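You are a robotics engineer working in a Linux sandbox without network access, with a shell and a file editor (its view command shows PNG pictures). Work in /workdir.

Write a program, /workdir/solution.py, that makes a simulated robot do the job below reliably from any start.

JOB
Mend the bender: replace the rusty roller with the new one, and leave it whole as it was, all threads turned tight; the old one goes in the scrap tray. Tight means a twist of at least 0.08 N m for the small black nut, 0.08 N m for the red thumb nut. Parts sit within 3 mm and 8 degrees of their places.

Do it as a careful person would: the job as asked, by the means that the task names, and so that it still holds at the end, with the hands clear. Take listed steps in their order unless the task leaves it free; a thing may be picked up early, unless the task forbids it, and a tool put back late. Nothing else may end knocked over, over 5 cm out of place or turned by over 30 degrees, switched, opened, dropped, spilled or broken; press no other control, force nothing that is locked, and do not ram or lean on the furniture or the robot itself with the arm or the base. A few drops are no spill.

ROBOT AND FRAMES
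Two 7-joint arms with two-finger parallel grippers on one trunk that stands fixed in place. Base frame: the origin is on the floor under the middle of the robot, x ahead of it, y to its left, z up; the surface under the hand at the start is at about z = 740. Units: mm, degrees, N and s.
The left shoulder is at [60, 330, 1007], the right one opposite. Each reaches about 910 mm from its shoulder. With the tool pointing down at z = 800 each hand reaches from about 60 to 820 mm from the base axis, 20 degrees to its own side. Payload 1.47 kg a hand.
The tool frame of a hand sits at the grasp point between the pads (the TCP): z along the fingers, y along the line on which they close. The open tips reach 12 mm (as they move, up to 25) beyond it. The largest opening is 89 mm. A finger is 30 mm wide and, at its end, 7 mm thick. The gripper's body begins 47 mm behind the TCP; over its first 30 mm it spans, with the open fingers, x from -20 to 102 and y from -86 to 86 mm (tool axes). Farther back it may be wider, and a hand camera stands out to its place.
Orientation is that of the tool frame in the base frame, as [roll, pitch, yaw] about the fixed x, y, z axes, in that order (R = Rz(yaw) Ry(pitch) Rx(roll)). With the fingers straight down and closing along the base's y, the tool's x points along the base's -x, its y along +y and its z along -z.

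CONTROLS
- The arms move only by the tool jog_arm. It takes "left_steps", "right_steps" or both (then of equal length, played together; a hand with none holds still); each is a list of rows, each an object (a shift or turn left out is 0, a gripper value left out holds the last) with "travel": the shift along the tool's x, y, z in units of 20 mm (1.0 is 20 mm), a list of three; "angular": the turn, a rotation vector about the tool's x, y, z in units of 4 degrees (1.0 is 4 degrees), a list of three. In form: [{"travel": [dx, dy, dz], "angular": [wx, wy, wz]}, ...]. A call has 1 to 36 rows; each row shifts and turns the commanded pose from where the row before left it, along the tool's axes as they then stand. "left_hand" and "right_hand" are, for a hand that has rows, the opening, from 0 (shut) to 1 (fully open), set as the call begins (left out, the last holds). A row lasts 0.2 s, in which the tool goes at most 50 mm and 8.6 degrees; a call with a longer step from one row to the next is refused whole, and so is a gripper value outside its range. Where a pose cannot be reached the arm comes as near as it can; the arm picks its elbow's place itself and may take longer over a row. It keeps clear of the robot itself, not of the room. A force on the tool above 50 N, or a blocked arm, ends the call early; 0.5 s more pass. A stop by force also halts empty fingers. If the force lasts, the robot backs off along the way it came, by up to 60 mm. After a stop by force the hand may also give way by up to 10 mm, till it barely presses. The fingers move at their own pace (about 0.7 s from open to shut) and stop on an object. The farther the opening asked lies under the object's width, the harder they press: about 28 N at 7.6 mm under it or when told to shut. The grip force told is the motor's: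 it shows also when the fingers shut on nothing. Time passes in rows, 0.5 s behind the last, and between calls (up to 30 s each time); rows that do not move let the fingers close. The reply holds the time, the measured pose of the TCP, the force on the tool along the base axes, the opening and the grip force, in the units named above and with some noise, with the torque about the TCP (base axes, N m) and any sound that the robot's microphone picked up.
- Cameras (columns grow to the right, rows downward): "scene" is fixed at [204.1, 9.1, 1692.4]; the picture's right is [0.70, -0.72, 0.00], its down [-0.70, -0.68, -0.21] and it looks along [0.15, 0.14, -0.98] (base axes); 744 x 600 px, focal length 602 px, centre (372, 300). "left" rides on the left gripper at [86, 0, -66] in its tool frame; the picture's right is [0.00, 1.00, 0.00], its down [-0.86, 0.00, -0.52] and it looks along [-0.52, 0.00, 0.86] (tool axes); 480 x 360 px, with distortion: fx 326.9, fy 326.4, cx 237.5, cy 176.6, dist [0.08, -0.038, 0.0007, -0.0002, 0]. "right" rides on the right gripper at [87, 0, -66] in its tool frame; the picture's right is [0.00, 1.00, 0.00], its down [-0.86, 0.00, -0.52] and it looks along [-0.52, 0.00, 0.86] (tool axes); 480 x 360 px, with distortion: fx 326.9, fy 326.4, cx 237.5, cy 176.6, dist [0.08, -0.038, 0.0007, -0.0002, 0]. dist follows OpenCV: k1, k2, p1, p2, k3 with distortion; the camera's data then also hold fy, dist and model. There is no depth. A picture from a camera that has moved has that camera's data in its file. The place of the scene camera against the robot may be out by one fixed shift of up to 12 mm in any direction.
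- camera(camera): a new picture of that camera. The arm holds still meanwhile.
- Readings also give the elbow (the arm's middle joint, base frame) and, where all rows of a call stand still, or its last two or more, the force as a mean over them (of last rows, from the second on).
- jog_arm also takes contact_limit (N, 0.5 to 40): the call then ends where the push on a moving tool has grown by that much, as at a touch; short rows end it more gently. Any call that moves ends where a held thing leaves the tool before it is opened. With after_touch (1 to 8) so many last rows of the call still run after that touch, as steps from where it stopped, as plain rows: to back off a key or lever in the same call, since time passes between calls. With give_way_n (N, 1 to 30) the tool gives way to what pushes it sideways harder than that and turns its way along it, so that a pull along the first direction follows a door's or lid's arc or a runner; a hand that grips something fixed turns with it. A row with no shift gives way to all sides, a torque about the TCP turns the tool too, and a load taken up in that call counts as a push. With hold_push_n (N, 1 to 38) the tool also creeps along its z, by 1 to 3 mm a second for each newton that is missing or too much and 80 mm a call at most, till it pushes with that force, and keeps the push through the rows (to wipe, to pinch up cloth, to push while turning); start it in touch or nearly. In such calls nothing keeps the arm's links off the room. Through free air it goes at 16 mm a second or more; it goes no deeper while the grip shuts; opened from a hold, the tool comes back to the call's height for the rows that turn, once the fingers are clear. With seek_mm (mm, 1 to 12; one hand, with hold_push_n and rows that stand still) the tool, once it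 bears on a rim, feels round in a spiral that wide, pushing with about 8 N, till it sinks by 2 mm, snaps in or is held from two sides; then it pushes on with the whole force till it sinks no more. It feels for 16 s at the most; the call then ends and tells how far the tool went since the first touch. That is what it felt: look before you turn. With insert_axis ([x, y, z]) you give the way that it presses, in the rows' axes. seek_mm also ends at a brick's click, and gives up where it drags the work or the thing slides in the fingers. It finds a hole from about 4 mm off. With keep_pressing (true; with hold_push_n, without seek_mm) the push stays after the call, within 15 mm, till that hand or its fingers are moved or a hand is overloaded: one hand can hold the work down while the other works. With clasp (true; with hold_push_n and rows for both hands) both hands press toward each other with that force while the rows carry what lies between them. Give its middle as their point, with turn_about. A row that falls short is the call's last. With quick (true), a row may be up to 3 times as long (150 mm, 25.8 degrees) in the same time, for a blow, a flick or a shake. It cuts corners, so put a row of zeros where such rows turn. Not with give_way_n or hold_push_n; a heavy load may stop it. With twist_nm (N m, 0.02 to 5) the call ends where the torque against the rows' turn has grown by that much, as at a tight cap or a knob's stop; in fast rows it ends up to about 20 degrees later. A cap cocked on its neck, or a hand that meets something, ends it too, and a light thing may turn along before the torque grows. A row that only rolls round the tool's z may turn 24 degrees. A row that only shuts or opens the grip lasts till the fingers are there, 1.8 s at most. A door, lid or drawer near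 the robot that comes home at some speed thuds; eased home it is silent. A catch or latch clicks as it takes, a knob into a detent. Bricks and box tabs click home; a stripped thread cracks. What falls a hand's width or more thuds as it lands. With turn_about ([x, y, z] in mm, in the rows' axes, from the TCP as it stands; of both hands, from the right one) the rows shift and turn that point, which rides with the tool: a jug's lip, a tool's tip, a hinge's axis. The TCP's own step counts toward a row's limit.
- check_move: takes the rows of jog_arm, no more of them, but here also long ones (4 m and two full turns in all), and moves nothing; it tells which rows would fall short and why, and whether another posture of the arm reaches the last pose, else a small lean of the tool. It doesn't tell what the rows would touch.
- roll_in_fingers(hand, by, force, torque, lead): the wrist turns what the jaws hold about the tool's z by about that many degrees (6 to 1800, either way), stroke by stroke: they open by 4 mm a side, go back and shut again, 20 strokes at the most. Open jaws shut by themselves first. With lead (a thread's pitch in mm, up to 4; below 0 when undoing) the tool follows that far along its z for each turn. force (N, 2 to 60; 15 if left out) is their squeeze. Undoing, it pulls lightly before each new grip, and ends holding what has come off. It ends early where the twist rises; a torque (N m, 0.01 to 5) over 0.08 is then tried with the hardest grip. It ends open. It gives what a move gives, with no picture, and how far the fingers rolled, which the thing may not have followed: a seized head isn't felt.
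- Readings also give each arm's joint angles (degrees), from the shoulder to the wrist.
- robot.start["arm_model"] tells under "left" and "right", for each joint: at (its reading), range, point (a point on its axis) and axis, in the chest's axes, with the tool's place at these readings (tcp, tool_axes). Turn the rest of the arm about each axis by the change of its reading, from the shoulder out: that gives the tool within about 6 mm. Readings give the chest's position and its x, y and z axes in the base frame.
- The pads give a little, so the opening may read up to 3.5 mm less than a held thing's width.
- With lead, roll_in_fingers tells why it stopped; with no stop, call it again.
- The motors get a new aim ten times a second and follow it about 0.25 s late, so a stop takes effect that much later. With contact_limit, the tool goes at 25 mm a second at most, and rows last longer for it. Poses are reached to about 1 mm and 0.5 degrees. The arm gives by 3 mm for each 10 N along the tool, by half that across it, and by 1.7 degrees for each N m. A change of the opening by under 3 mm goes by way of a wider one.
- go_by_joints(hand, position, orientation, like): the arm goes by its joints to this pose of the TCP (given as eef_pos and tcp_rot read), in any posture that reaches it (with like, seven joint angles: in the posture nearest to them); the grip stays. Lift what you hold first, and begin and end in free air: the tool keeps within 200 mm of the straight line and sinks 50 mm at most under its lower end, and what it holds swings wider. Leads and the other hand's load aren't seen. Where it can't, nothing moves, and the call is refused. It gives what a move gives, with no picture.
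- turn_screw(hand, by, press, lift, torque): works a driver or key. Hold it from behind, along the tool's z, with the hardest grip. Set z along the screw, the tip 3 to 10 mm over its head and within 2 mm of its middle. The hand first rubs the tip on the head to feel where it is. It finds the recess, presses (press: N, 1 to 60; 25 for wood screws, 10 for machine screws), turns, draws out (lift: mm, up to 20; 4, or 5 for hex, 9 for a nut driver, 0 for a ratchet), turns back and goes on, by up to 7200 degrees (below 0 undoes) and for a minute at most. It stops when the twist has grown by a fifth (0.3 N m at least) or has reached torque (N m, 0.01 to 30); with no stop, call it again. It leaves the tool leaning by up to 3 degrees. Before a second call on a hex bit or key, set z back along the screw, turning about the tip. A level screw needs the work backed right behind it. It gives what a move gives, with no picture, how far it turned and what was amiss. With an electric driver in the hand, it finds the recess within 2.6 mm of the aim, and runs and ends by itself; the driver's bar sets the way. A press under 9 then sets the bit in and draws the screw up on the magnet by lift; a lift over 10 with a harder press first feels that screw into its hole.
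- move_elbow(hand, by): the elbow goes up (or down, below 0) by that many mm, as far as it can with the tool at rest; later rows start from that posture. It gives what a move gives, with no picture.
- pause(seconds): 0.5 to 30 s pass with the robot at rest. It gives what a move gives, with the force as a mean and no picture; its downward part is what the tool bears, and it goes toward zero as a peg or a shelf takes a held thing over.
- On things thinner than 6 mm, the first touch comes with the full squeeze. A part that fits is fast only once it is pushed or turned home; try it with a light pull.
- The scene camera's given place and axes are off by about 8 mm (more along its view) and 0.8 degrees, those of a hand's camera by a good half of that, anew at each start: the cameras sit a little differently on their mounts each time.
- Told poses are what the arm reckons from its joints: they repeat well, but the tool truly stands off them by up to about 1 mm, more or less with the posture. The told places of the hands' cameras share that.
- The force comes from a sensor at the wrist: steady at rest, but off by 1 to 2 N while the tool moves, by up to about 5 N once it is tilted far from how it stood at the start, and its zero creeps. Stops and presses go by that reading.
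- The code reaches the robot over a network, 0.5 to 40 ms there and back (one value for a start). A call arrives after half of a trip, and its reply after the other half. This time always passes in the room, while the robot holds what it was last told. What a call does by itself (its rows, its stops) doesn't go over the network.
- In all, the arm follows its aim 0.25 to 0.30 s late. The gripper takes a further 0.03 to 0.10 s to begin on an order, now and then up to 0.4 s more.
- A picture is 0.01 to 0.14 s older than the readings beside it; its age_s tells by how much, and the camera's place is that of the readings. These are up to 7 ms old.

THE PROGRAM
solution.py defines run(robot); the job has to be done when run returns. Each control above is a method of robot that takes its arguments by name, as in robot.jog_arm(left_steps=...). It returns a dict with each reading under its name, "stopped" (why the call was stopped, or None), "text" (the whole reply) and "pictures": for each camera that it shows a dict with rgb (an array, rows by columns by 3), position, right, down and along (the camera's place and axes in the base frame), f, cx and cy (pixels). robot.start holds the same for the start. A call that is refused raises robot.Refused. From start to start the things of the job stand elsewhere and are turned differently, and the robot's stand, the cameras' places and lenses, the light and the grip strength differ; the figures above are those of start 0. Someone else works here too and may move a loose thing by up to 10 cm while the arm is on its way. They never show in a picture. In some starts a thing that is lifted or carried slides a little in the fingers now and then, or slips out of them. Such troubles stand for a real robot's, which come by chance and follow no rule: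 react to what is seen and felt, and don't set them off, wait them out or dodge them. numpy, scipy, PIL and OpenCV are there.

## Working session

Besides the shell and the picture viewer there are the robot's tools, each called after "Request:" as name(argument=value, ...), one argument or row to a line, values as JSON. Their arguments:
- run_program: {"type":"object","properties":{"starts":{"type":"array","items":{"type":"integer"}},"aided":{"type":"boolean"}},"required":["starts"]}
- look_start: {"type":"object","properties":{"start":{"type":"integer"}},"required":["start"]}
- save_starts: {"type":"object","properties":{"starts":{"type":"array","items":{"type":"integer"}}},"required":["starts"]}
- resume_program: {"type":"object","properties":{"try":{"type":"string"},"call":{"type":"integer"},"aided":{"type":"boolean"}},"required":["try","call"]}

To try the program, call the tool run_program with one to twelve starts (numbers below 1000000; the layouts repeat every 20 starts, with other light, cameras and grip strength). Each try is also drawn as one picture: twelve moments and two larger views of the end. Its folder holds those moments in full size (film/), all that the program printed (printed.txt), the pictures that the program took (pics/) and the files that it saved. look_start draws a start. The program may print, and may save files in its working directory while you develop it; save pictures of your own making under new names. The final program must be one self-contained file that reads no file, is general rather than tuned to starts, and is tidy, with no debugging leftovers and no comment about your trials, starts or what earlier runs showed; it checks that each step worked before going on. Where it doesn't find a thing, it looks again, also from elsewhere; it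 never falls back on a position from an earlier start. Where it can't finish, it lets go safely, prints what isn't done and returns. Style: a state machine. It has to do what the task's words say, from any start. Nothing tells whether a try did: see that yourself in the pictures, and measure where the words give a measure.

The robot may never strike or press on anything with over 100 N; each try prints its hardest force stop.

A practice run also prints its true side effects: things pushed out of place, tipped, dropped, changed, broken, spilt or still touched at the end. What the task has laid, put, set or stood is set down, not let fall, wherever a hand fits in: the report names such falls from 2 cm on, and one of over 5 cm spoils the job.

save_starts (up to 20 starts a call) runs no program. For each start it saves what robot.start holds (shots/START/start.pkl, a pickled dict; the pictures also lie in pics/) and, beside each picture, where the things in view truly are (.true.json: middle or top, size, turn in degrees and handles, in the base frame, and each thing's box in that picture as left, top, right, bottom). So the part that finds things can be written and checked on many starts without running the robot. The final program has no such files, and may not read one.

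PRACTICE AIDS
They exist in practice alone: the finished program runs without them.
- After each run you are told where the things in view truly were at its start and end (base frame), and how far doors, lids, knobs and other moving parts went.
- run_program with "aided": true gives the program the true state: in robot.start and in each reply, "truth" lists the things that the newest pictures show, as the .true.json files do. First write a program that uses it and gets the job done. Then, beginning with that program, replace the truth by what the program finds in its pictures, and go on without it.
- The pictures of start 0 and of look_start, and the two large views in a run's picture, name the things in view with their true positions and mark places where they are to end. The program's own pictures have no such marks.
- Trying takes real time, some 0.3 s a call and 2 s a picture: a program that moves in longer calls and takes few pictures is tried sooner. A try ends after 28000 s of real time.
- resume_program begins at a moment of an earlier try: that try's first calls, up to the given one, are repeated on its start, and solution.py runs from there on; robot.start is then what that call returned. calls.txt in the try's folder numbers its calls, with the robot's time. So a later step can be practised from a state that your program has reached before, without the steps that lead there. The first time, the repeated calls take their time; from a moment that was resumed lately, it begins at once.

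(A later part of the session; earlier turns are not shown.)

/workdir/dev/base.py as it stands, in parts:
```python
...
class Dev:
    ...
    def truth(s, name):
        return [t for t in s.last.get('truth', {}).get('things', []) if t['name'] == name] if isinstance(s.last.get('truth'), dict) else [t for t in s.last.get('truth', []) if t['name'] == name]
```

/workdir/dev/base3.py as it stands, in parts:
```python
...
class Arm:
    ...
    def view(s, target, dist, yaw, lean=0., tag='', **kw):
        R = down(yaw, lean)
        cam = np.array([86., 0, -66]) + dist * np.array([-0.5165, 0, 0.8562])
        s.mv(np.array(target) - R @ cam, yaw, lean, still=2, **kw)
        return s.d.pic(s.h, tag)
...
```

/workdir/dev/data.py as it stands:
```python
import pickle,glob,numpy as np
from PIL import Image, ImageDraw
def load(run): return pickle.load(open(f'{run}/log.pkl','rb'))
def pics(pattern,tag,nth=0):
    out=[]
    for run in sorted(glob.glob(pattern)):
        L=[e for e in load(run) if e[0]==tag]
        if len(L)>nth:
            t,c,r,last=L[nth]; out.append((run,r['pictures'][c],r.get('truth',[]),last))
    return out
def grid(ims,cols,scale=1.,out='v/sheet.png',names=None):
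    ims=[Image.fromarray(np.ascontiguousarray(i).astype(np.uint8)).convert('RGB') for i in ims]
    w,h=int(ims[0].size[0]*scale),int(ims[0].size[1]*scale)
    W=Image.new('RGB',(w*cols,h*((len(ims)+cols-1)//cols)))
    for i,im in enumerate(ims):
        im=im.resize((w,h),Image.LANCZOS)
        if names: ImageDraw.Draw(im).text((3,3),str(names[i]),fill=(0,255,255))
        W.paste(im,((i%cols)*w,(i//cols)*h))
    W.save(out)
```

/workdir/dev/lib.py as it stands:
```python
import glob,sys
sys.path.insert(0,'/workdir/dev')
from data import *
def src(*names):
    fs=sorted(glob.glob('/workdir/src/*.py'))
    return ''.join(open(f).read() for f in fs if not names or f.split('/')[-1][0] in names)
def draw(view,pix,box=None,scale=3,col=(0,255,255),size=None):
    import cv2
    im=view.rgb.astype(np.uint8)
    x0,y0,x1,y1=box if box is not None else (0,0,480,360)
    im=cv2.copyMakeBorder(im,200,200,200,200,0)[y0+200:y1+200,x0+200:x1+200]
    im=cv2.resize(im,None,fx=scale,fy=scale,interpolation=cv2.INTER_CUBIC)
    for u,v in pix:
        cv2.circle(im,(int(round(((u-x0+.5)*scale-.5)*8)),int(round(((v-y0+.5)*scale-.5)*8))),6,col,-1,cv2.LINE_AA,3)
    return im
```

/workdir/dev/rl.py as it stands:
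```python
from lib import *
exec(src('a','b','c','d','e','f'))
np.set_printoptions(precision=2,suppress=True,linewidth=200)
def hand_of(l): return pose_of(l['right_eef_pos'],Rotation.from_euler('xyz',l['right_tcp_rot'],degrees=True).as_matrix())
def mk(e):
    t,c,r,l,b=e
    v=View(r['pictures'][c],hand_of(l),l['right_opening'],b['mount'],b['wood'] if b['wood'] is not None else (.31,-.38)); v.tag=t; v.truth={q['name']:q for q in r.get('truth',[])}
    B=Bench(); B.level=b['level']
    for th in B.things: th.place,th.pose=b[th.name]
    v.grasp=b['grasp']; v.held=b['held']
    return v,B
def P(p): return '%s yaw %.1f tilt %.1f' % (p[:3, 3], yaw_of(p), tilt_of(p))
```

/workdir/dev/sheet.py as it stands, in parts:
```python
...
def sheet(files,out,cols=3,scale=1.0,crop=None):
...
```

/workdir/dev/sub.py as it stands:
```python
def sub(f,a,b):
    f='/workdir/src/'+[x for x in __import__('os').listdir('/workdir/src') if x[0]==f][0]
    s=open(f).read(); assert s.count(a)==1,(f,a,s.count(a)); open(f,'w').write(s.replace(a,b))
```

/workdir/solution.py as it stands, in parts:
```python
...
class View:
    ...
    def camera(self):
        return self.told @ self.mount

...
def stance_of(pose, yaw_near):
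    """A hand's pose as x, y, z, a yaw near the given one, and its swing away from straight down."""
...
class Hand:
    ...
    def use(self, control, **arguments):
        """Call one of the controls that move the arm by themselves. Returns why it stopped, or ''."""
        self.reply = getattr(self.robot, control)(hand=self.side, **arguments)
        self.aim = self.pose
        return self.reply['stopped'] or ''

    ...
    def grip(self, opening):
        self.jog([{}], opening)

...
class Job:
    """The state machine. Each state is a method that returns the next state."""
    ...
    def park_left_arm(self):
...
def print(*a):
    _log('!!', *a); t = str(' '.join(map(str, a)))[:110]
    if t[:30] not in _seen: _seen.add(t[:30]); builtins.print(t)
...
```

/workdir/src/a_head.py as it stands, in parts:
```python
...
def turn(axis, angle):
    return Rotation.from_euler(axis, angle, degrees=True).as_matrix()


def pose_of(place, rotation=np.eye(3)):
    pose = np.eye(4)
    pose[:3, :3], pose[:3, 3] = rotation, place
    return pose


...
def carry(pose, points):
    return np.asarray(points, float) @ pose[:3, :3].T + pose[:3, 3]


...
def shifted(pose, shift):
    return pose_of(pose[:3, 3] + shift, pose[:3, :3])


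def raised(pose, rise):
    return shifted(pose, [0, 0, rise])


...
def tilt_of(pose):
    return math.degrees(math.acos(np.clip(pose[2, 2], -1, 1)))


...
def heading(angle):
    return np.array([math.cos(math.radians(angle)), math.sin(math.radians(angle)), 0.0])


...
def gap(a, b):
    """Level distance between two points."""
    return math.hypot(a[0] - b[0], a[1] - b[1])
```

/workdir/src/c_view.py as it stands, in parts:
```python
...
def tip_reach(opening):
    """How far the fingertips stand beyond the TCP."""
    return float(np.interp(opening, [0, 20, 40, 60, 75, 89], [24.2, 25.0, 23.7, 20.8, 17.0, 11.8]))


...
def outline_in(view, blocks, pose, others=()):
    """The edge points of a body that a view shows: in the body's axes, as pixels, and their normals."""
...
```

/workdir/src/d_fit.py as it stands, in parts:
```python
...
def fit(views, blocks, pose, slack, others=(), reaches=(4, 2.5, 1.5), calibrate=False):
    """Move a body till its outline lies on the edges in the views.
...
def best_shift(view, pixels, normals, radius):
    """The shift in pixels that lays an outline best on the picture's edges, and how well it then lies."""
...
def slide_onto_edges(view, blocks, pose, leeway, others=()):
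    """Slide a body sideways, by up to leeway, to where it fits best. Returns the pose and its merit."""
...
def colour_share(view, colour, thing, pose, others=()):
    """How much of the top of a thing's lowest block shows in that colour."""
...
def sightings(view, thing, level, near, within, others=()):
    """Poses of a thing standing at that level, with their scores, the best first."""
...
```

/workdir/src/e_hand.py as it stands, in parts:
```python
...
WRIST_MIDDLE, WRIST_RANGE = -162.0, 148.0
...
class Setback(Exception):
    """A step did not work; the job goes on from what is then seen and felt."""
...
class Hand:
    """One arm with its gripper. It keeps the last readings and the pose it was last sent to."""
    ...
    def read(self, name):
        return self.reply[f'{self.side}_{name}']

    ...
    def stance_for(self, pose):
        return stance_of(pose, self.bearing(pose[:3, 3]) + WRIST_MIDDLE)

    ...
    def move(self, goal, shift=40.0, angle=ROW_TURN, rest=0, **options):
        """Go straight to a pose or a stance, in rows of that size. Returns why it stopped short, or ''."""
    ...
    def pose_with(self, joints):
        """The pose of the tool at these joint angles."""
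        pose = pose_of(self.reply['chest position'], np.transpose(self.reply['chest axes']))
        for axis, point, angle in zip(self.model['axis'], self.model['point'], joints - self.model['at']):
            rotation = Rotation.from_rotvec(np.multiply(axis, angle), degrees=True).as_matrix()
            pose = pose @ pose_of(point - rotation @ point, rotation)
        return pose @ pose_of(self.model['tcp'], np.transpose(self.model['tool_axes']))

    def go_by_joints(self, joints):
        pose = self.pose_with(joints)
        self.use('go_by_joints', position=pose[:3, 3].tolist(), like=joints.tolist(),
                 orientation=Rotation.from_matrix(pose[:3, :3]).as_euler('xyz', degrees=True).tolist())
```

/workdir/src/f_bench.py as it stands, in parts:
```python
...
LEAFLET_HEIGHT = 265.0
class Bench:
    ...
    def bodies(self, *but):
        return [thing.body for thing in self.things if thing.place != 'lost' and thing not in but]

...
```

View /workdir/v/sheet.png

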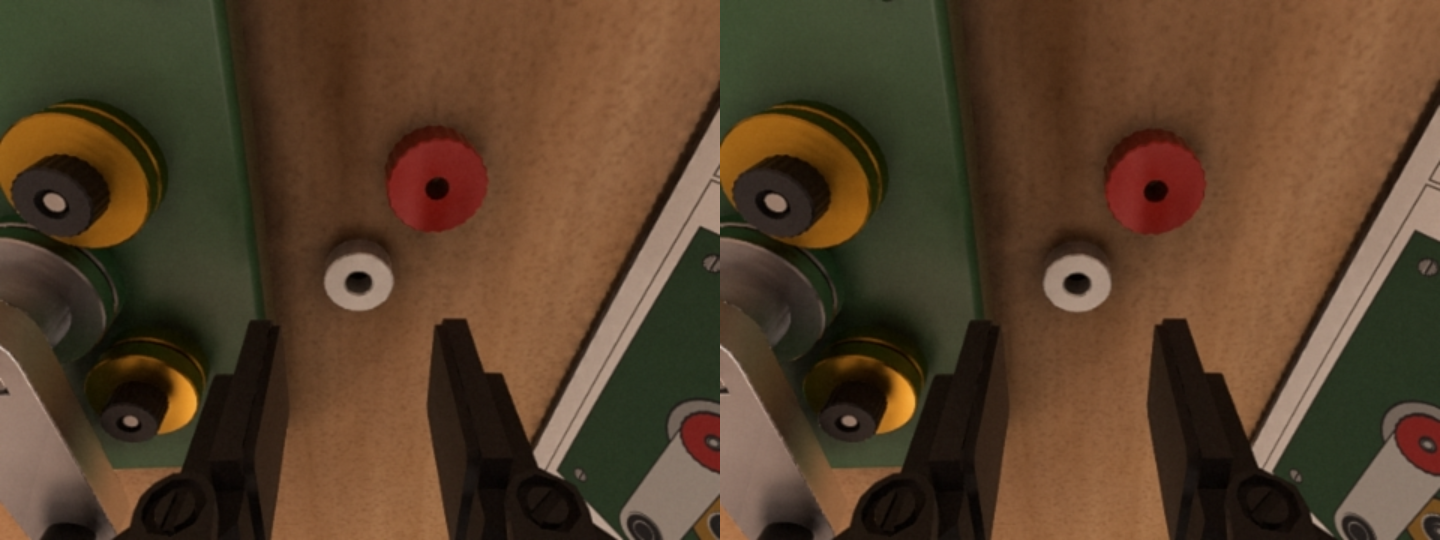

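```bash
cd /workdir && cat > dev/joints.py <<'EOF'
from rl import *
import sys
L=load('runs/'+sys.argv[1])
for i,e in enumerate(L):
    if int(sys.argv[2])<=i<=int(sys.argv[3]): print(i,e[0],stance_of(hand_of(e[3]),-130).round(),e[3]['right_joint angles'],e[3]['right_elbow'])
EOF
python3 dev/joints.py 020_start18 24 36; python3 - <<'EOF'
import pickle
st=pickle.load(open('/workdir/shots/0/start.pkl','rb')); print(st['arm_model']['right']['range'], st['arm_model']['right']['at'])
EOF
cat > dev/shape_probe.py <<'EOF'

def run(robot):
    job = Job(robot); job.park_left_arm(); hand = job.hand
    import pickle; out = []
    for name, place, z, x in [('flat', [420, -60, 1330], [1, 0, 0], [0, 0, 1]), ('side', [420, -60, 1330], [1, 0, 0], [0, 1, 0]), ('up', [300, -60, 1400], [0.1, 0.1, 1], [-1, 0, 0])]:
        z = np.array(z) / np.linalg.norm(z); y = np.cross(z, x); y /= np.linalg.norm(y); R = np.c_[np.cross(y, z), y, z]
        try:
            hand.use('go_by_joints', position=place, orientation=Rotation.from_matrix(R).as_euler('xyz', degrees=True).tolist())
        except robot.Refused as e:
            print(name, e); continue
        for op in (88, 36):
            hand.grip(op); out.append((name, op, hand.pose, robot.camera(camera='scene')['pictures']['scene']))
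    pickle.dump(out, open('probe.pkl', 'wb'))
EOF
cat src/*.py dev/shape_probe.py > solution.py
```

```text
24 take [353.  18. 813. -89.   0.   0.] [25.1, 12.4, 24.8, 131.1, -8.2, 37.8, -34.7] [149.8, -263.9, 1282.9]
25 scrap [ 397.  220.  858. -122.    0.    0.] [44.7, 41.9, 19.8, 77.5, -14.6, 62.9, 8.0] [212.9, -153.9, 1192.2]
26 scrap [ 397.  220.  837. -122.    0.    0.] [44.9, 43.3, 19.3, 78.5, -15.0, 60.5, 8.2] [216.0, -150.0, 1185.9]
27 take [500. -10. 822. -92.   0.   0.] [12.5, 26.8, 25.7, 109.5, -15.3, 47.0, -41.5] [225.0, -270.2, 1247.0]
28 take [501. -10. 793. -92.   0.   0.] [13.3, 30.1, 24.5, 109.9, -17.2, 43.6, -40.8] [238.0, -265.1, 1236.9]
29 search [ 369.    8.  939. -180.    0.   31.] [-5.7, -20.5, 59.8, 141.1, -14.2, 31.9, 66.3] [-13.0, -277.2, 1290.9]
30 search [ 479.  -21.  834. -144.    0.   35.] [-130.3, -14.3, 158.3, 142.1, -40.5, -13.6, 36.6] [151.9, -251.0, 1279.1]
31 take [514.   5. 822. -26.   0.  -0.] [-130.5, -71.0, 130.5, 40.8, -133.5, -81.1, 45.3] [277.0, -136.9, 1069.9]
32 take [515.   6. 822. -91.  -0.   0.] [-128.6, -73.4, 121.1, 41.5, -124.4, -83.4, 107.6] [275.1, -132.0, 1065.0]
33 take [516.   6. 793. -90.  -0.  -0.] [-127.8, -75.5, 121.1, 43.6, -122.9, -80.5, 106.0] [273.9, -128.0, 1054.0]
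34 put_on [353.  20. 885. -90.  -0.   0.] [-90.5, -46.5, 114.6, 92.4, -135.7, -70.4, 105.2] [110.1, -103.1, 1193.1]
35 leave_on_post [353.  20. 850. -90.  -0.   0.] [-90.1, -50.1, 114.4, 95.3, -131.1, -67.7, 101.8] [108.1, -90.9, 1178.1]
36 take [ 339. -110.  810.  -90.    0.   -0.] [-105.8, -25.5, 134.4, 120.8, -153.7, -43.8, 101.7] [139.0, -187.1, 1256.0]
[[-175.0, 175.0], [-116.0, 118.0], [-175.0, 175.0], [-3.0, 181.0], [-175.0, 175.0], [-95.0, 178.0], [-175.0, 175.0]] [45.89, -8.09, -16.53, 115.31, -2.4, 72.53, -149.76]
```

Request:
run_program(
  starts=[0],
  aided=true,
)

```text
start 0: the program ran to its end; ended at 12 s after 12 calls; force stops 0; side effects: none; picture: runs/021_start0/film.png
truly, at the start (base frame, mm): new roller middle [392.0, -86.0, 758.0], turned -131.0 degrees; brass guide roller middle [426.0, 103.0, 767.0], turned -90.0 degrees; brass guide roller middle [426.0, 37.0, 767.0], turned -90.0 degrees; crank middle [403.0, 35.0, 805.0], turned -90.0 degrees; white spacer middle [403.0, 70.0, 802.0], turned -90.0 degrees; small black nut middle [426.0, 103.0, 779.0], turned -90.0 degrees; small black nut middle [426.0, 37.0, 779.0], turned -90.0 degrees; red thumb nut middle [403.0, 70.0, 813.0], turned -90.0 degrees; rusty roller middle [403.0, 70.0, 778.0], turned -90.0 degrees; scrap top [349.0, 266.0, 744.0], turned -125.0 degrees; scrap tray middle [349.0, 266.0, 754.0], turned -125.0 degrees; pick carton middle [403.0, -240.0, 749.0], turned -82.0 degrees; knob carton middle [483.0, -250.0, 752.0], turned -96.0 degrees; pickup carton middle [568.0, -240.0, 753.0], turned -86.0 degrees; wax tin middle [323.0, -250.0, 749.0], turned -90.0 degrees; bender leaflet middle [700.0, 191.0, 873.0], turned -84.0 degrees
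truly, at the end (base frame, mm): brass guide roller middle [426.0, 103.0, 767.0], turned -90.0 degrees; brass guide roller middle [426.0, 37.0, 767.0], turned -90.0 degrees; crank middle [403.0, 35.0, 805.0], turned -90.0 degrees; white spacer middle [403.0, 70.0, 802.0], turned -90.0 degrees; small black nut middle [426.0, 103.0, 779.0], turned -90.0 degrees; small black nut middle [426.0, 37.0, 779.0], turned -90.0 degrees; red thumb nut middle [403.0, 70.0, 813.0], turned -90.0 degrees; rusty roller middle [403.0, 70.0, 778.0], turned -90.0 degrees; scrap top [349.0, 266.0, 744.0], turned -125.0 degrees
truly, parts that move: blue card box inner wall turns from 90 (shut) to 0 (open) degrees: 0 at the start, 0 to 0 on the way, 0 at the end; blue card box wall top turns from 90 (shut) to 0 (open) degrees: 0 at the start, 0 to 0 on the way, 0 at the end
<frozen runpy>:88: UserWarning: Gimbal lock detected. Setting third angle to zero since it is not possible to uniquely determine all angles.
up it found no way there; nothing moved
```

```bash
cd /workdir && cat > dev/shape.py <<'EOF'
from rl import *
import pickle
out=pickle.load(open('runs/021_start0/probe.pkl','rb')); ims=[]
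for name,op,pose,pic in out:
    K=lambda P:(lambda l:l[...,:2]/l[...,2:]*pic['f']+[pic['cx'],pic['cy']])((P-pic['position'])@np.c_[pic['right'],pic['down'],pic['along']])
    a=np.arange(-130,130,.4); z=np.arange(-200,40,.4); Z,A=np.meshgrid(z,a)
    loc=np.dstack([0*A+(0 if name=='flat' else 0),A,Z]) if name=='flat' else np.dstack([A,0*A,Z])
    px=K(carry(pose,loc)).astype(np.float32); im=cv2.remap(np.asarray(pic['rgb'],np.uint8),px[...,0],px[...,1],cv2.INTER_CUBIC)
    im=(255*(im/255)**.6).astype(np.uint8)
    for zz in(-47,-77,-110,0): cv2.line(im,(int((zz+200)/.4),0),(int((zz+200)/.4),650),(0,255,0),1)
    for aa in(-86,-60,60,86) if name=='flat' else(-20,102): cv2.line(im,(0,int((aa+130)/.4)),(600,int((aa+130)/.4)),(255,0,0),1)
    ims.append(im)
cv2.imwrite('v/sheet.png',np.vstack([np.hstack(ims[:2]),np.hstack(ims[2:4])])[...,::-1])
EOF
python3 dev/shape.py
```

```text
(no output)
```

View /workdir/v/sheet.png

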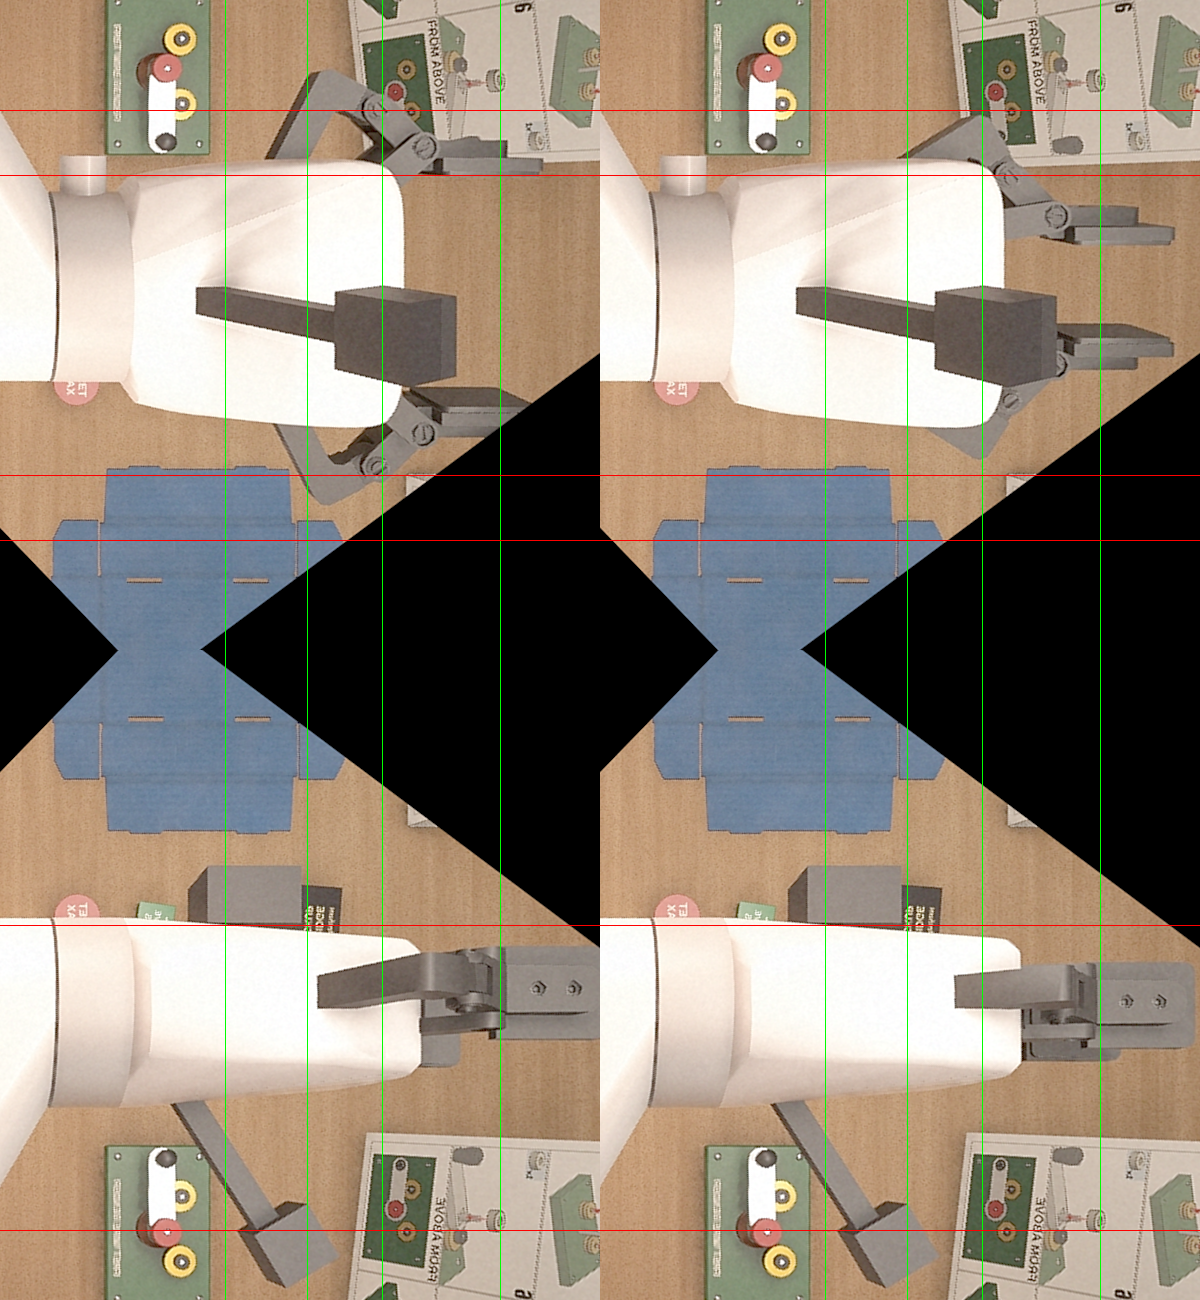

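```bash
cd /workdir && grep -a "STATE\|!!\|settle\|seen_on" runs/020_start13/out.txt | sed -n '/INJECT crank/,$p' | cut -c1-110 | head -48; python3 dev/joints.py 020_start0 12 24; grep -a -B4 "arm fell short" runs/020_start0/out.txt | sed -e 's/  */ /g' -e 's/F \[.*op/op/'| cut -c1-200 | head -24
```

```text
!! INJECT crank lift
!! lift: the held thing left the tool
STATE recover crank cpu 12
STATE search crank cpu 12
      seen_on_post crank [402.1   69.73 793.83] yaw -95.1 tilt 1.3 q 0.22
      settle crank [365.76  55.8  759.9 ] yaw -60.1 tilt 0.0 q 0.28
      settle crank [373.46  49.68 759.9 ] yaw -64.1 tilt 0.0 q 0.09
      settle crank [360.11  49.55 759.9 ] yaw -54.4 tilt 0.0 q 0.20
      settle crank [364.36  58.15 759.9 ] yaw -59.5 tilt 0.0 q 0.10
      settle crank [395.59  -1.03 759.9 ] yaw 2.7 tilt 0.0 q 0.10
      settle crank [371.81  -0.61 759.9 ] yaw 13.9 tilt 0.0 q 0.05
      settle crank [399.97  -2.1  759.9 ] yaw 90.0 tilt 0.0 q 0.33
      settle crank [404.82  -8.9  759.9 ] yaw 89.7 tilt 0.0 q 0.23
      settle crank [ 582.4  -275.46  739.9 ] yaw 94.1 tilt 0.0 q 0.28
      settle crank [ 593.75 -292.67  739.9 ] yaw 113.8 tilt 0.0 q 0.18
      settle crank [ 219.53 -180.88  739.9 ] yaw 70.7 tilt 0.0 q 0.02
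      settle crank [ 217.68 -195.57  739.9 ] yaw 78.8 tilt 0.0 q 0.00
      settle crank [409.44 -20.38 759.9 ] yaw 92.3 tilt 0.0 q 0.15
      settle crank [413.8  -35.18 759.9 ] yaw 96.2 tilt 0.0 q 0.15
!! search: no clear pose of the hand is in reach
STATE recover crank cpu 30
STATE search crank cpu 30
      seen_on_post crank [402.37  69.64 794.03] yaw -95.0 tilt 1.7 q 0.21
      settle crank [372.12  59.61 759.9 ] yaw -66.3 tilt 0.0 q 0.28
      settle crank [357.81  53.84 759.9 ] yaw -53.2 tilt 0.0 q 0.16
      settle crank [360.8  109.14 759.9 ] yaw -77.5 tilt 0.0 q 0.28
      settle crank [364.21 105.24 759.9 ] yaw -88.7 tilt 0.0 q 0.02
      settle crank [464.26   2.35 759.9 ] yaw -172.4 tilt 0.0 q 0.09
      settle crank [447.38  11.61 759.9 ] yaw -152.4 tilt 0.0 q 0.03
      settle crank [400.    -3.73 759.9 ] yaw 89.9 tilt 0.0 q 0.25
      settle crank [404.28  -9.19 759.9 ] yaw 87.9 tilt 0.0 q 0.28
      settle crank [ 582.15 -274.75  739.9 ] yaw 93.9 tilt 0.0 q 0.27
      settle crank [ 591.44 -265.17  739.9 ] yaw 102.1 tilt 0.0 q 0.09
      settle crank [ 214.24 -175.66  739.9 ] yaw 65.9 tilt 0.0 q 0.04
      settle crank [ 217.56 -180.58  739.9 ] yaw 78.8 tilt 0.0 q 0.00
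      settle crank [ 567.21 -291.21  739.9 ] yaw 93.7 tilt 0.0 q 0.21
      settle crank [ 558.17 -285.47  739.9 ] yaw 88.3 tilt 0.0 q 0.13
      settle crank [424.4   27.63 759.9 ] yaw -150.9 tilt 0.0 q 0.05
      settle crank [430.66  13.33 759.9 ] yaw -174.4 tilt 0.0 q 0.04
      settle crank [370.5    2.59 759.9 ] yaw 82.7 tilt 0.0 q 0.19
      settle crank [366.91   1.87 759.9 ] yaw 90.8 tilt 0.0 q 0.02
      settle crank [393.35  63.84 759.9 ] yaw -84.7 tilt 0.0 q 0.31
      settle crank [408.54  55.86 759.9 ] yaw -93.4 tilt 0.0 q 0.27
      settle crank [359.06 101.53 759.9 ] yaw -72.8 tilt 0.0 q 0.19
      settle crank [357.77 101.4  759.9 ] yaw -77.2 tilt 0.0 q 0.05
!! search: the crank is not to be seen
STATE recover crank cpu 60
STATE search crank cpu 60
12 unscrew [403.  69. 833. -91.   0.  -0.] [53.8, 20.5, -4.7, 113.8, 2.3, 46.1, -41.8] [153.0, -210.1, 1262.9]
13 search [ 427.   69.  938. -180.   -0.   31.] [41.3, 5.6, 13.3, 122.1, -41.6, 41.1, 83.6] [112.1, -268.0, 1294.0]
14 search [ 476.   51.  842. -138.    0.   20.] [20.0, 18.8, 21.8, 124.6, -18.0, 18.5, 13.3] [184.9, -263.9, 1268.9]
15 search [486.  76. 843. -60.   0.  -0.] [13.0, 36.4, 37.8, 95.6, -25.9, 57.2, -60.3] [255.1, -252.0, 1218.2]
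16 search [ 364.   70. 1059. -180.   -0.   31.] [4.0, -13.0, 54.4, 117.5, -19.2, 55.4, 68.1] [21.0, -290.0, 1298.9]
17 search [ 364. -130. 1059. -180.   -0.   31.] [17.4, -45.0, 21.1, 147.2, -3.8, 50.5, 37.8] [-110.0, -364.1, 1249.2]
18 search [ 365.  269. 1058. -180.   -0.   31.] [44.6, 41.5, 51.7, 61.6, -62.1, 89.1, 88.7] [187.1, -147.1, 1205.0]
19 search [ 534.  -51. 1059. -180.   -0.   31.] [-19.1, -7.1, 52.7, 116.6, -16.8, 43.3, 44.4] [69.1, -289.0, 1302.0]
20 search [ 534.  189. 1058. -180.   -0.   31.] [27.9, 41.0, 48.6, 62.7, -59.0, 78.1, 73.5] [234.9, -193.1, 1205.1]
21 search [ 285.  -31. 1060. -180.   -0.   31.] [17.6, -44.0, 39.2, 139.2, 2.2, 57.7, 51.7] [-116.0, -350.9, 1246.1]
22 search [ 427.   69.  939. -180.   -0.   31.] [162.4, -23.9, -99.9, 119.6, -64.2, 57.2, 96.4] [195.8, -319.0, 1271.0]
23 search [ 476.   51.  841. -137.    0.   20.] [155.7, -47.9, -106.8, 118.9, -72.6, 43.8, 46.5] [287.9, -378.0, 1191.8]
24 search [486.  77. 843. -60.   0.   0.] [171.9, -62.5, -103.5, 92.2, -62.0, 77.0, -42.3] [330.2, -317.0, 1130.8]
 #89 pic 20
 #91 jog_ 11 t296 [ 285.1 -30.8 1059.5 -180. -0.3 30.8] op 88.8 J7 51.7 
 #92 pic 21
 #94 jog_ 10 t300 [ 289.9 -255.3 849.6 -164. -0. 20.1] op 88.8 J7 48.0 ['right hand out of reach, approached as far as the arm can: row 8 (row 8: joint 2, 4 at its end (1 is at the shoulder); short by
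!! search: the arm fell short
--
 #231 move 0 t437 [348.2 244.4 835.9 -91.1 -0.2 42.1] op 27.8 J7 21.1 {'by': 200} ['right hand out of reach, approached as far as the arm can: row 1']
STATE tighten_guides None cpu 17
 #232 jog_ 1 t438 [348.2 243.9 853.9 -91.1 -0.2 42.2] op 27.8 J7 19.8 
 #233 jog_ 9 t439 [348.8 243.6 854.2 -80.4 0.1 32.8] op 27.8 J7 -1.2 ['right hand out of reach, approached as far as the arm can: row 3 (row 3: joint 1 at its end (1 is at the shoulder); short by 0.0 
!! tighten_guides: the arm fell short
--
 #356 jog_ 5 t607 [ 317.7 -244.8 889.5 -90.2 -0.4 0.1] op 88.8 J7 -65.3 {'right_hand': 1.0} 
 #358 jog_ 15 t611 [ 279.5 -245.3 939.1 -180.1 0.2 30.8] op 88.8 J7 53.5 
 #359 pic 68
 #361 jog_ 5 t612 [ 288.5 -251.7 875.1 -168.5 0.2 23.3] op 88.8 J7 56.3 ['right hand out of reach, approached as far as the arm can: row 3 (row 3: joint 2, 4 at its end (1 is at the shoulder); short b
!! search: the arm fell short
--
 #395 pic 78
 #397 jog_ 11 t650 [ 284.1 -31.5 1058.4 -180. -0.1 30.9] op 88.8 J7 73.6 
 #398 pic 79
 #400 jog_ 10 t654 [ 291.5 -257.1 849. -164.1 -0.3 19.8] op 88.8 J7 48.0 ['right hand out of reach, approached as far as the arm can: row 8 (row 8: joint 2, 4 at its end (1 is at the shoulder); short 
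!! search: the arm fell short
--
```

```bash
cd /workdir && python3 - <<'EOF'
import pickle, numpy as np
st=pickle.load(open('/workdir/shots/0/start.pkl','rb')); m=st['arm_model']['right']
for k in m: print(k, np.round(m[k],2).tolist())
P=np.array(m['point']); print(np.linalg.norm(np.diff(np.vstack([P,m['tcp']]),axis=0),axis=1))
print(np.linalg.norm(P[3]-P[1]),np.linalg.norm(P[5]-P[3]),(P[5]-m['tcp'])@np.transpose(m['tool_axes']))
EOF
```

```text
at [45.89, -8.09, -16.53, 115.31, -2.4, 72.53, -149.76]
range [[-175.0, 175.0], [-116.0, 118.0], [-175.0, 175.0], [-3.0, 181.0], [-175.0, 175.0], [-95.0, 178.0], [-175.0, 175.0]]
point [[60.0, -330.0, 0.0], [60.0, -330.0, 0.0], [31.3, -359.6, 290.1], [76.7, -334.2, 297.2], [380.7, -160.8, 267.8], [380.7, -160.8, 267.8], [446.2, -122.6, 170.7]]
axis [[0.0, 0.0, 1.0], [-0.72, 0.7, 0.0], [-0.1, -0.1, 0.99], [-0.49, 0.87, 0.04], [0.82, 0.48, -0.3], [-0.5, 0.86, 0.0], [-0.0, -0.0, -1.0]]Traceback (most recent call last):
  File "<stdin>", line 3, in <module>
    return _wrapfunc(a, 'round', decimals=decimals, out=out)
    return _wrapit(obj, method, *args, **kwds)
    result = getattr(arr, method)(*args, **kwds)
numpy._core._exceptions._UFuncOutputCastingError: Cannot cast ufunc 'multiply' output from dtype('float64') to dtype('bool') with casting rule 'same_kind'
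```

```bash
cd /workdir && cat > dev/j6.py <<'EOF'
from rl import *
D=[]
for run in sorted(glob.glob('runs/020_*'))+sorted(glob.glob('runs/019_start3*')):
    for e in load(run):
        J=e[3]['right_joint angles']; D.append((hand_of(e[3]),np.array(J),e[0]))
import pickle; pickle.dump(D,open('dev/j6.pkl','wb'))
EOF
python3 dev/j6.py; cat > dev/j6b.py <<'EOF'
from rl import *
import pickle
D=pickle.load(open('dev/j6.pkl','rb')); S=np.array([60,-330,1007.])
def bend(pose,U=298,F=400,L=170):
    w=carry(pose,[0,0,-L])-S; d=np.linalg.norm(w); out=heading(math.degrees(math.atan2(w[1],w[0])))
    slope=math.asin(w[2]/d)-math.acos(np.clip((F*F+d*d-U*U)/(2*F*d),-1,1))
    return math.degrees(slope-math.atan2(pose[2,2],pose[:3,2]@out))
rows=[(bend(p),J[5],J[4],J[0],J[2],J[1]) for p,J,s in D]
R=np.array(rows); ok=(abs(R[:,3])<100)&(R[:,1]>0)
# in-plane bend from joints
for lo in range(-20,100,10):
    m=(R[:,0]>=lo)&(R[:,0]<lo+10)
    if m.any(): print(lo,m.sum(),'J6',R[m,1].min(),np.median(R[m,1]),R[m,1].max())
print('ranges ok',[ (R[ok,i].min(),R[ok,i].max()) for i in (3,5,4,2,1)])
print(np.array([J for p,J,s in D if abs(J[0])>90 or abs(J[2])>90 or abs(J[4])>90 or J[5]<10])[::6].round()[:20])
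for i in range(7): print(i,np.percentile([J[i] for p,J,s in D if abs(J[0])<100 and s!='search'],[0,1,50,99,100]))
EOF
python3 dev/j6b.py
```

```text
0 1 J6 -13.6 -13.6 -13.6
10 2 J6 23.9 27.049999999999997 30.2
20 70 J6 9.8 15.149999999999999 102.3
30 81 J6 -43.8 30.0 98.4
40 165 J6 21.4 38.1 99.3
50 390 J6 -83.4 47.0 89.4
60 211 J6 43.3 58.5 80.8
70 55 J6 53.2 66.8 78.7
80 25 J6 68.8 74.3 89.9
90 2 J6 74.4 75.80000000000001 77.2
ranges ok [(np.float64(-99.9), np.float64(98.4)), (np.float64(-115.8), np.float64(86.3)), (np.float64(-78.2), np.float64(158.1)), (np.float64(-91.7), np.float64(42.2)), (np.float64(9.8), np.float64(102.3))]
[[ 162.  -24. -100.  120.  -64.   57.   96.]
 [ 173.  -35. -115.  110.  -37.   59.  -16.]
 [ 176.  -32. -119.  111.  -33.   58.  -18.]
 [ 164.  -59. -112.   99.  -60.   67.  -19.]
 [ 132.  -53.  -90.  135.  -62.   65.   33.]
 [  93.   15.  -46.  118.  -23.   33.   66.]
 [ 146.  -27.  -68.  114.  -57.   77.   93.]
 [ 103.  -36.  -25.  136.  -47.   77.   92.]
 [  90.  -94.  -78.  161.  -80.   98.  -78.]
 [-116.   97.  101.  164.  -68.   85.  -41.]
 [-112.   98.  102.  163.  -69.   85.  -38.]
 [ -50.  -43.   99.   87.   18.   67.   55.]
 [ 149.   44.  -94.  130.   29.   39.   40.]
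 [  93.   -3.  -51.  147.   -6.   15.    4.]
 [ 130.  -32. -114.  119.  -37.   53.  -83.]
 [ 158.  -53.  -92.  120.  -58.   71.  -28.]
 [ 165.  -40. -102.  110.  -43.   67.  -70.]
 [ 163.  -35. -105.  119.  -40.   58.  -40.]
 [  93.   17.  -48.  121.   16.   49.  -85.]
 [ 173.  -39. -115.  111.  -42.   58.  -13.]]
0 [-99.9  -13.57  25.85  89.75  94.3 ]
1 [-94.7  -49.92  17.9   57.27  64.3 ]
2 [-78.2  -70.45  20.65  72.69 131.9 ]
3 [ 42.    50.91 114.75 161.29 168.1 ]
4 [-147.7   -80.     -8.2    14.78   28.  ]
5 [-70.4   23.47  47.85  89.72  98.4 ]
6 [-148.5  -114.76  -38.    110.98  122.1 ]
```

```bash
cd /workdir && cp -r src dev/src_019 && cat > /tmp/e1.py <<'EOF'
import sys; sys.path.insert(0,'/workdir/dev')
from sub import sub
sub('e','''    """Points on the fingers and on the gripper's body, in the tool's axes."""
    tip, points = tip_reach(opening), []
    for half, inner, outer, back in [(15, 0, 7, 0), (15, 0, 8, 8), (16, 1, 14, 18), (16, 2, 16, 36),
                                     (20, 4, 32, 62)]:
        points += [(x, side * (opening / 2 + y), tip - back)
                   for x in np.linspace(-half, half, 7) for y in (inner, outer) for side in (-1, 1)]
    half = max(opening / 2 + 42, 55)
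    points += [(x, y, -47) for x in np.linspace(-20, 102, 7) for y in np.linspace(-half, half, 7)]
    points += [(*(60 * heading(angle)[:2]), -110) for angle in range(0, 360, 30)]
    return np.array(points)
''','''    """Points on the fingers, their links, the palm, the camera and the wrist, in the tool's axes."""
    finger = np.array([(0, 0), (7, 0), (0, -14), (15, -14), (0, -30), (16, -30)]) + [opening / 2, tip_reach(opening)]
    link = np.linspace(finger[-1] - [0, 14], [56 + opening / 3, -34 - opening / 2], 5)
    points = [(x, side * y, z) for x in np.linspace(-16.5, 16.5, 7) for y, z in [*finger, *link] for side in (-1, 1)]
    points += [(x, y, -44) for x in np.linspace(-26, 26, 5) for y in np.linspace(-54, 54, 9)]
    points += [(x, y, -64) for x in np.linspace(70, 114, 5) for y in np.linspace(-20, 20, 4)]
    points += [(*(60 * heading(angle)[:2]), -110) for angle in range(0, 360, 30)]
    return np.array(points)
''')
sub('e','''WRIST_MIDDLE, WRIST_RANGE = -162.0, 148.0
''','''WRIST_MIDDLE, WRIST_RANGE = -162.0, 148.0
EASY_POSTURE = np.array([35.0, -8.0, 10.0, 102.0, 0.0, 85.0, -20.0])
''')
sub('e','''    def bearing(self, point):''','''    @property
    def is_wound_up(self):
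        """Whether the shoulder or the wrist has swung round to where the arm cannot move freely."""
        joints = np.array(self.read('joint angles'))
        return np.abs(joints[[0, 2, 4]]).max() > 100 or abs(joints[1]) > 85 or joints[5] < 5

    def bearing(self, point):''')
sub('e','''    def go_by_joints(self, joints):
        pose = self.pose_with(joints)
        self.use('go_by_joints', position=pose[:3, 3].tolist(), like=joints.tolist(),
                 orientation=Rotation.from_matrix(pose[:3, :3]).as_euler('xyz', degrees=True).tolist())
''','''    def go_by_joints(self, joints):
        pose = self.pose_with(joints)
        self.use('go_by_joints', position=pose[:3, 3].tolist(), like=joints.tolist(),
                 orientation=Rotation.from_matrix(pose[:3, :3]).as_euler('xyz', degrees=True).tolist())

    def take_posture(self, joints):
        """Go to these joint angles, by way of the halfway posture if there is no direct way."""
        try:
            self.go_by_joints(joints)
        except self.robot.Refused:
            self.go_by_joints((joints + self.read('joint angles')) / 2)
            self.go_by_joints(joints)
        if gap(self.pose[:3, 3], self.pose_with(joints)[:3, 3]) > 30:
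            raise Setback(f'the {self.side} arm did not get to its posture')

    def rise_to(self, height, **options):
        """Go straight up to a height, if the hand is below it. Returns why it stopped short, or ''."""
        rise = height - self.aim[2, 3]
        return self.move(raised(self.aim, rise), **options) if rise > 0 else ''
''')
sub('g','''        joints = np.array(left.read('joint angles'))
        parked = np.array([joints[0], 0, 12 - joints[0], 70, 0, 35, joints[6]])
        try:
            left.go_by_joints(parked)
        except self.robot.Refused:
            left.go_by_joints((joints + parked) / 2)
            left.go_by_joints(parked)
        if gap(left.pose[:3, 3], left.pose_with(parked)[:3, 3]) > 30:
            raise Setback('the left arm is not out of the way')
        return self.find_bender
''','''        joints = left.read('joint angles')
        left.take_posture(np.array([joints[0], 0, 12 - joints[0], 70, 0, 35, joints[6]]))
        return self.find_bender
''')
sub('g','''        """The first of some poses of the hand that is in reach and clear, or else the clearest."""
''','''        """The first of some poses of the hand that is in reach and clear, or else the clearest."""
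        if self.hand.is_wound_up and not self.held:
            self.unwind()
''')
sub('g','''    def choose(self, poses,''','''    def unwind(self):
        """Go up over everything on the table, and from there to an easy posture."""
        stopped = self.hand.rise_to(self.bench.level + LEAFLET_HEIGHT + 70, shift=20)
        if self.hand.pose[2, 3] < self.bench.level + 200:
            raise Setback(stopped)
        self.hand.take_posture(EASY_POSTURE)

    def choose(self, poses,''')
sub('d','''    return sorted(found, key=lambda sighting: -sighting[1])

''','''    return sorted(found, key=lambda sighting: -sighting[1])


def meeting_point(eyes, marks):
    """The point nearest to the lines of sight from the eyes through the marks."""
    sights = [(mark - eye) / np.linalg.norm(mark - eye) for eye, mark in zip(eyes, marks)]
    across = [np.eye(3) - np.outer(sight, sight) for sight in sights]
    return np.linalg.lstsq(np.vstack(across), np.concatenate([a @ eye for a, eye in zip(across, eyes)]), rcond=None)[0]


def tumbled(views, thing, near, others):
    """The pose and score of a thing that lies any way up about an upright pose, from views from two sides."""
    long = thing.blocks[0].core.max() > 0
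    blocks = thing.blocks[:2] + thing.blocks[3:]
    tilts = [(0, 0), *itertools.product((14, 28), range(0, 360, 45))]
    tilts += [] if long else itertools.product((45, 90), range(0, 360, 20))
    spins = (0, 8, -8, 180, 188, 172) if long else [0]
    eyes, options = [view.camera[:3, 3] for view in views], []
    for (tilt, way), spin, rise in itertools.product(tilts, spins, (0, 14)):
        rotation = Rotation.from_rotvec(tilt * heading(way), degrees=True).as_matrix() @ near[:3, :3] @ turn('z', spin)
        pose = pose_of(carry(near, thing.middle), rotation) @ pose_of(-thing.middle)
        pose = raised(pose, near[2, 3] + rise - carry(pose, thing.skin)[:, 2].min())
        marks = [carry(slide_onto_edges(view, blocks, pose, 14, others)[0], thing.middle) for view in views]
        pose = shifted(pose, meeting_point(eyes, marks) - carry(pose, thing.middle))
        options.append((sum(best_shift(view, *outline_in(view, blocks, pose, others)[1:], 2)[1]
                            * colour_share(view, thing.colour, thing, pose, others) for view in views), pose))
    found = []
    for _, pose in sorted(options, key=lambda option: -option[0])[:6]:
        pose, share = fit(views, blocks, pose, [3, 3, 3, 8, 8, 6 * long], others, (4, 3, 2, 1.5))
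        colour = np.mean([colour_share(view, thing.colour, thing, pose, others) for view in views])
        found.append((pose, share * min(1.0, colour / 0.6)))
    return max(found, key=lambda sighting: sighting[1])
''')
EOF
python3 /tmp/e1.py; cat > dev/t12.py <<'EOF'
# tumbled() on logged pairs of close views
from rl import *
import sys,time
from lib import draw
for run in sys.argv[1:]:
    L=load('runs/'+run); done=set()
    for i in range(len(L)-1):
        if L[i][0]!='search' or L[i+1][0]!='search': continue
        (v,B),(w,_)=mk(L[i]),mk(L[i+1])
        if max(v.hand[2,3],w.hand[2,3])>930: continue
        th=next((t for t in B.things if t.place=='lost'),None)
        if th is None or th.name not in v.truth or th.name not in w.truth or th is B.tray: continue
        T=v.truth[th.name]; key=(th.name,tuple(T['centre']))
        aim=v.camera[:3,3]+v.camera[:3,2]*190
        if gap(aim,T['centre'])>45 or (key,i//25) in done: continue
        done.add((key,i//25))
        near=next((max(B.sightings(x,th),key=lambda s:s[1]-gap(carry(s[0],th.middle),T['centre'])/40,default=None) for x in [mk(L[j])[0] for j in range(i,0,-1) if L[j][3]['right_eef_pos'][2]>930][:1]))
        if near is None: print(run,i,th.name,'no candidate',T['centre'],T['tilt']); continue
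        t=time.time(); pose,q=tumbled([v,w],th,near[0],B.bodies(th))
        sk=carry(np.eye(4),th.skin); mid=(sk.min(0)+sk.max(0))/2
        print(run,i,th.name,'near',near[0][:3,3].round(),'q %.2f'%near[1],'->',carry(pose,mid).round(1),'tilt %.0f q %.2f'%(tilt_of(pose),q),'truth',T['centre'],T['tilt'],'%.0fs'%(time.time()-t))
EOF
python3 dev/t12.py 020_start0 020_start12 020_start4 020_start13 020_start9; python3 - <<'EOF'
import sys; sys.path.insert(0,'/workdir/dev')
from rl import *
import pickle
class R: start=pickle.load(open('/workdir/shots/0/start.pkl','rb'))
h=Hand(R,'right'); print(h.stance_for(h.pose_with(EASY_POSTURE)))
EOF
```

```text
020_start0 14 red thumb nut near [492.  66. 740.] q 0.27 -> [487.5  66.8 753.6] tilt 91 q 0.49 truth [488.0, 68.0, 754.0] 90 5s
020_start0 71 red thumb nut near [485.  64. 740.] q 0.27 -> [480.5  63.5 753.6] tilt 91 q 0.47 truth [481.0, 64.0, 754.0] 90 5s
020_start0 75 red thumb nut near [486.  66. 740.] q 0.23 -> [480.5  63.3 753.3] tilt 90 q 0.50 truth [481.0, 64.0, 754.0] 90 5s
020_start0 103 red thumb nut near [485.  63. 740.] q 0.24 -> [478.7  63.5 752.6] tilt 48 q 0.28 truth [481.0, 64.0, 754.0] 90 5s
020_start0 130 red thumb nut near [475.  62. 740.] q 0.29 -> [479.1  64.2 754.7] tilt 95 q 0.51 truth [481.0, 64.0, 754.0] 90 5s
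020_start12 14 red thumb nut near [432. -19. 740.] q 0.32 -> [431.8 -22.1 753.7] tilt 90 q 0.82 truth [432.0, -22.0, 754.0] 90 5s
020_start12 25 red thumb nut near [432. -19. 740.] q 0.27 -> [431.8 -22.  754.1] tilt 90 q 0.84 truth [432.0, -22.0, 754.0] 90 5s
020_start4 29 rusty roller near [410. 182. 760.] q 0.31 -> [409.4 182.9 785.7] tilt 26 q 0.55 truth [409.0, 183.0, 785.0] 26 8s
020_start4 51 rusty roller near [410. 182. 760.] q 0.30 -> [410.  181.4 783.7] tilt 30 q 0.40 truth [409.0, 183.0, 785.0] 26 8s
020_start13 23 crank near [364.  48. 760.] q 0.29 -> [386.9  14.2 760.5] tilt 27 q 0.32 truth [401.0, 31.0, 802.0] 22 16s
020_start13 26 crank near [365.  67. 760.] q 0.40 -> [389.4  26.7 793.6] tilt 17 q 0.32 truth [401.0, 31.0, 802.0] 22 17s
020_start13 50 crank near [401.   4. 760.] q 0.54 -> [402.2  27.4 794.8] tilt 17 q 0.40 truth [401.0, 31.0, 802.0] 22 9s
020_start13 75 crank near [431.  14. 760.] q 0.22 -> [391.   20.  785.5] tilt 21 q 0.14 truth [401.0, 31.0, 802.0] 22 17s
020_start13 103 crank near [409.  58. 760.] q 0.37 -> [400.   29.6 796. ] tilt 17 q 0.45 truth [401.0, 31.0, 802.0] 22 15s
020_start9 22 crank near [369. -71. 739.] q 0.62 -> [ 368.3 -105.7  769.9] tilt 14 q 0.65 truth [369.0, -105.0, 771.0] 14 16s
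020_start9 55 crank near [377. -72. 739.] q 0.54 -> [ 379.2 -108.2  769.2] tilt 13 q 0.62 truth [379.0, -107.0, 771.0] 13 15s
[ 369.16  -18.53 1111.39 -115.09   -1.6     0.36]
```

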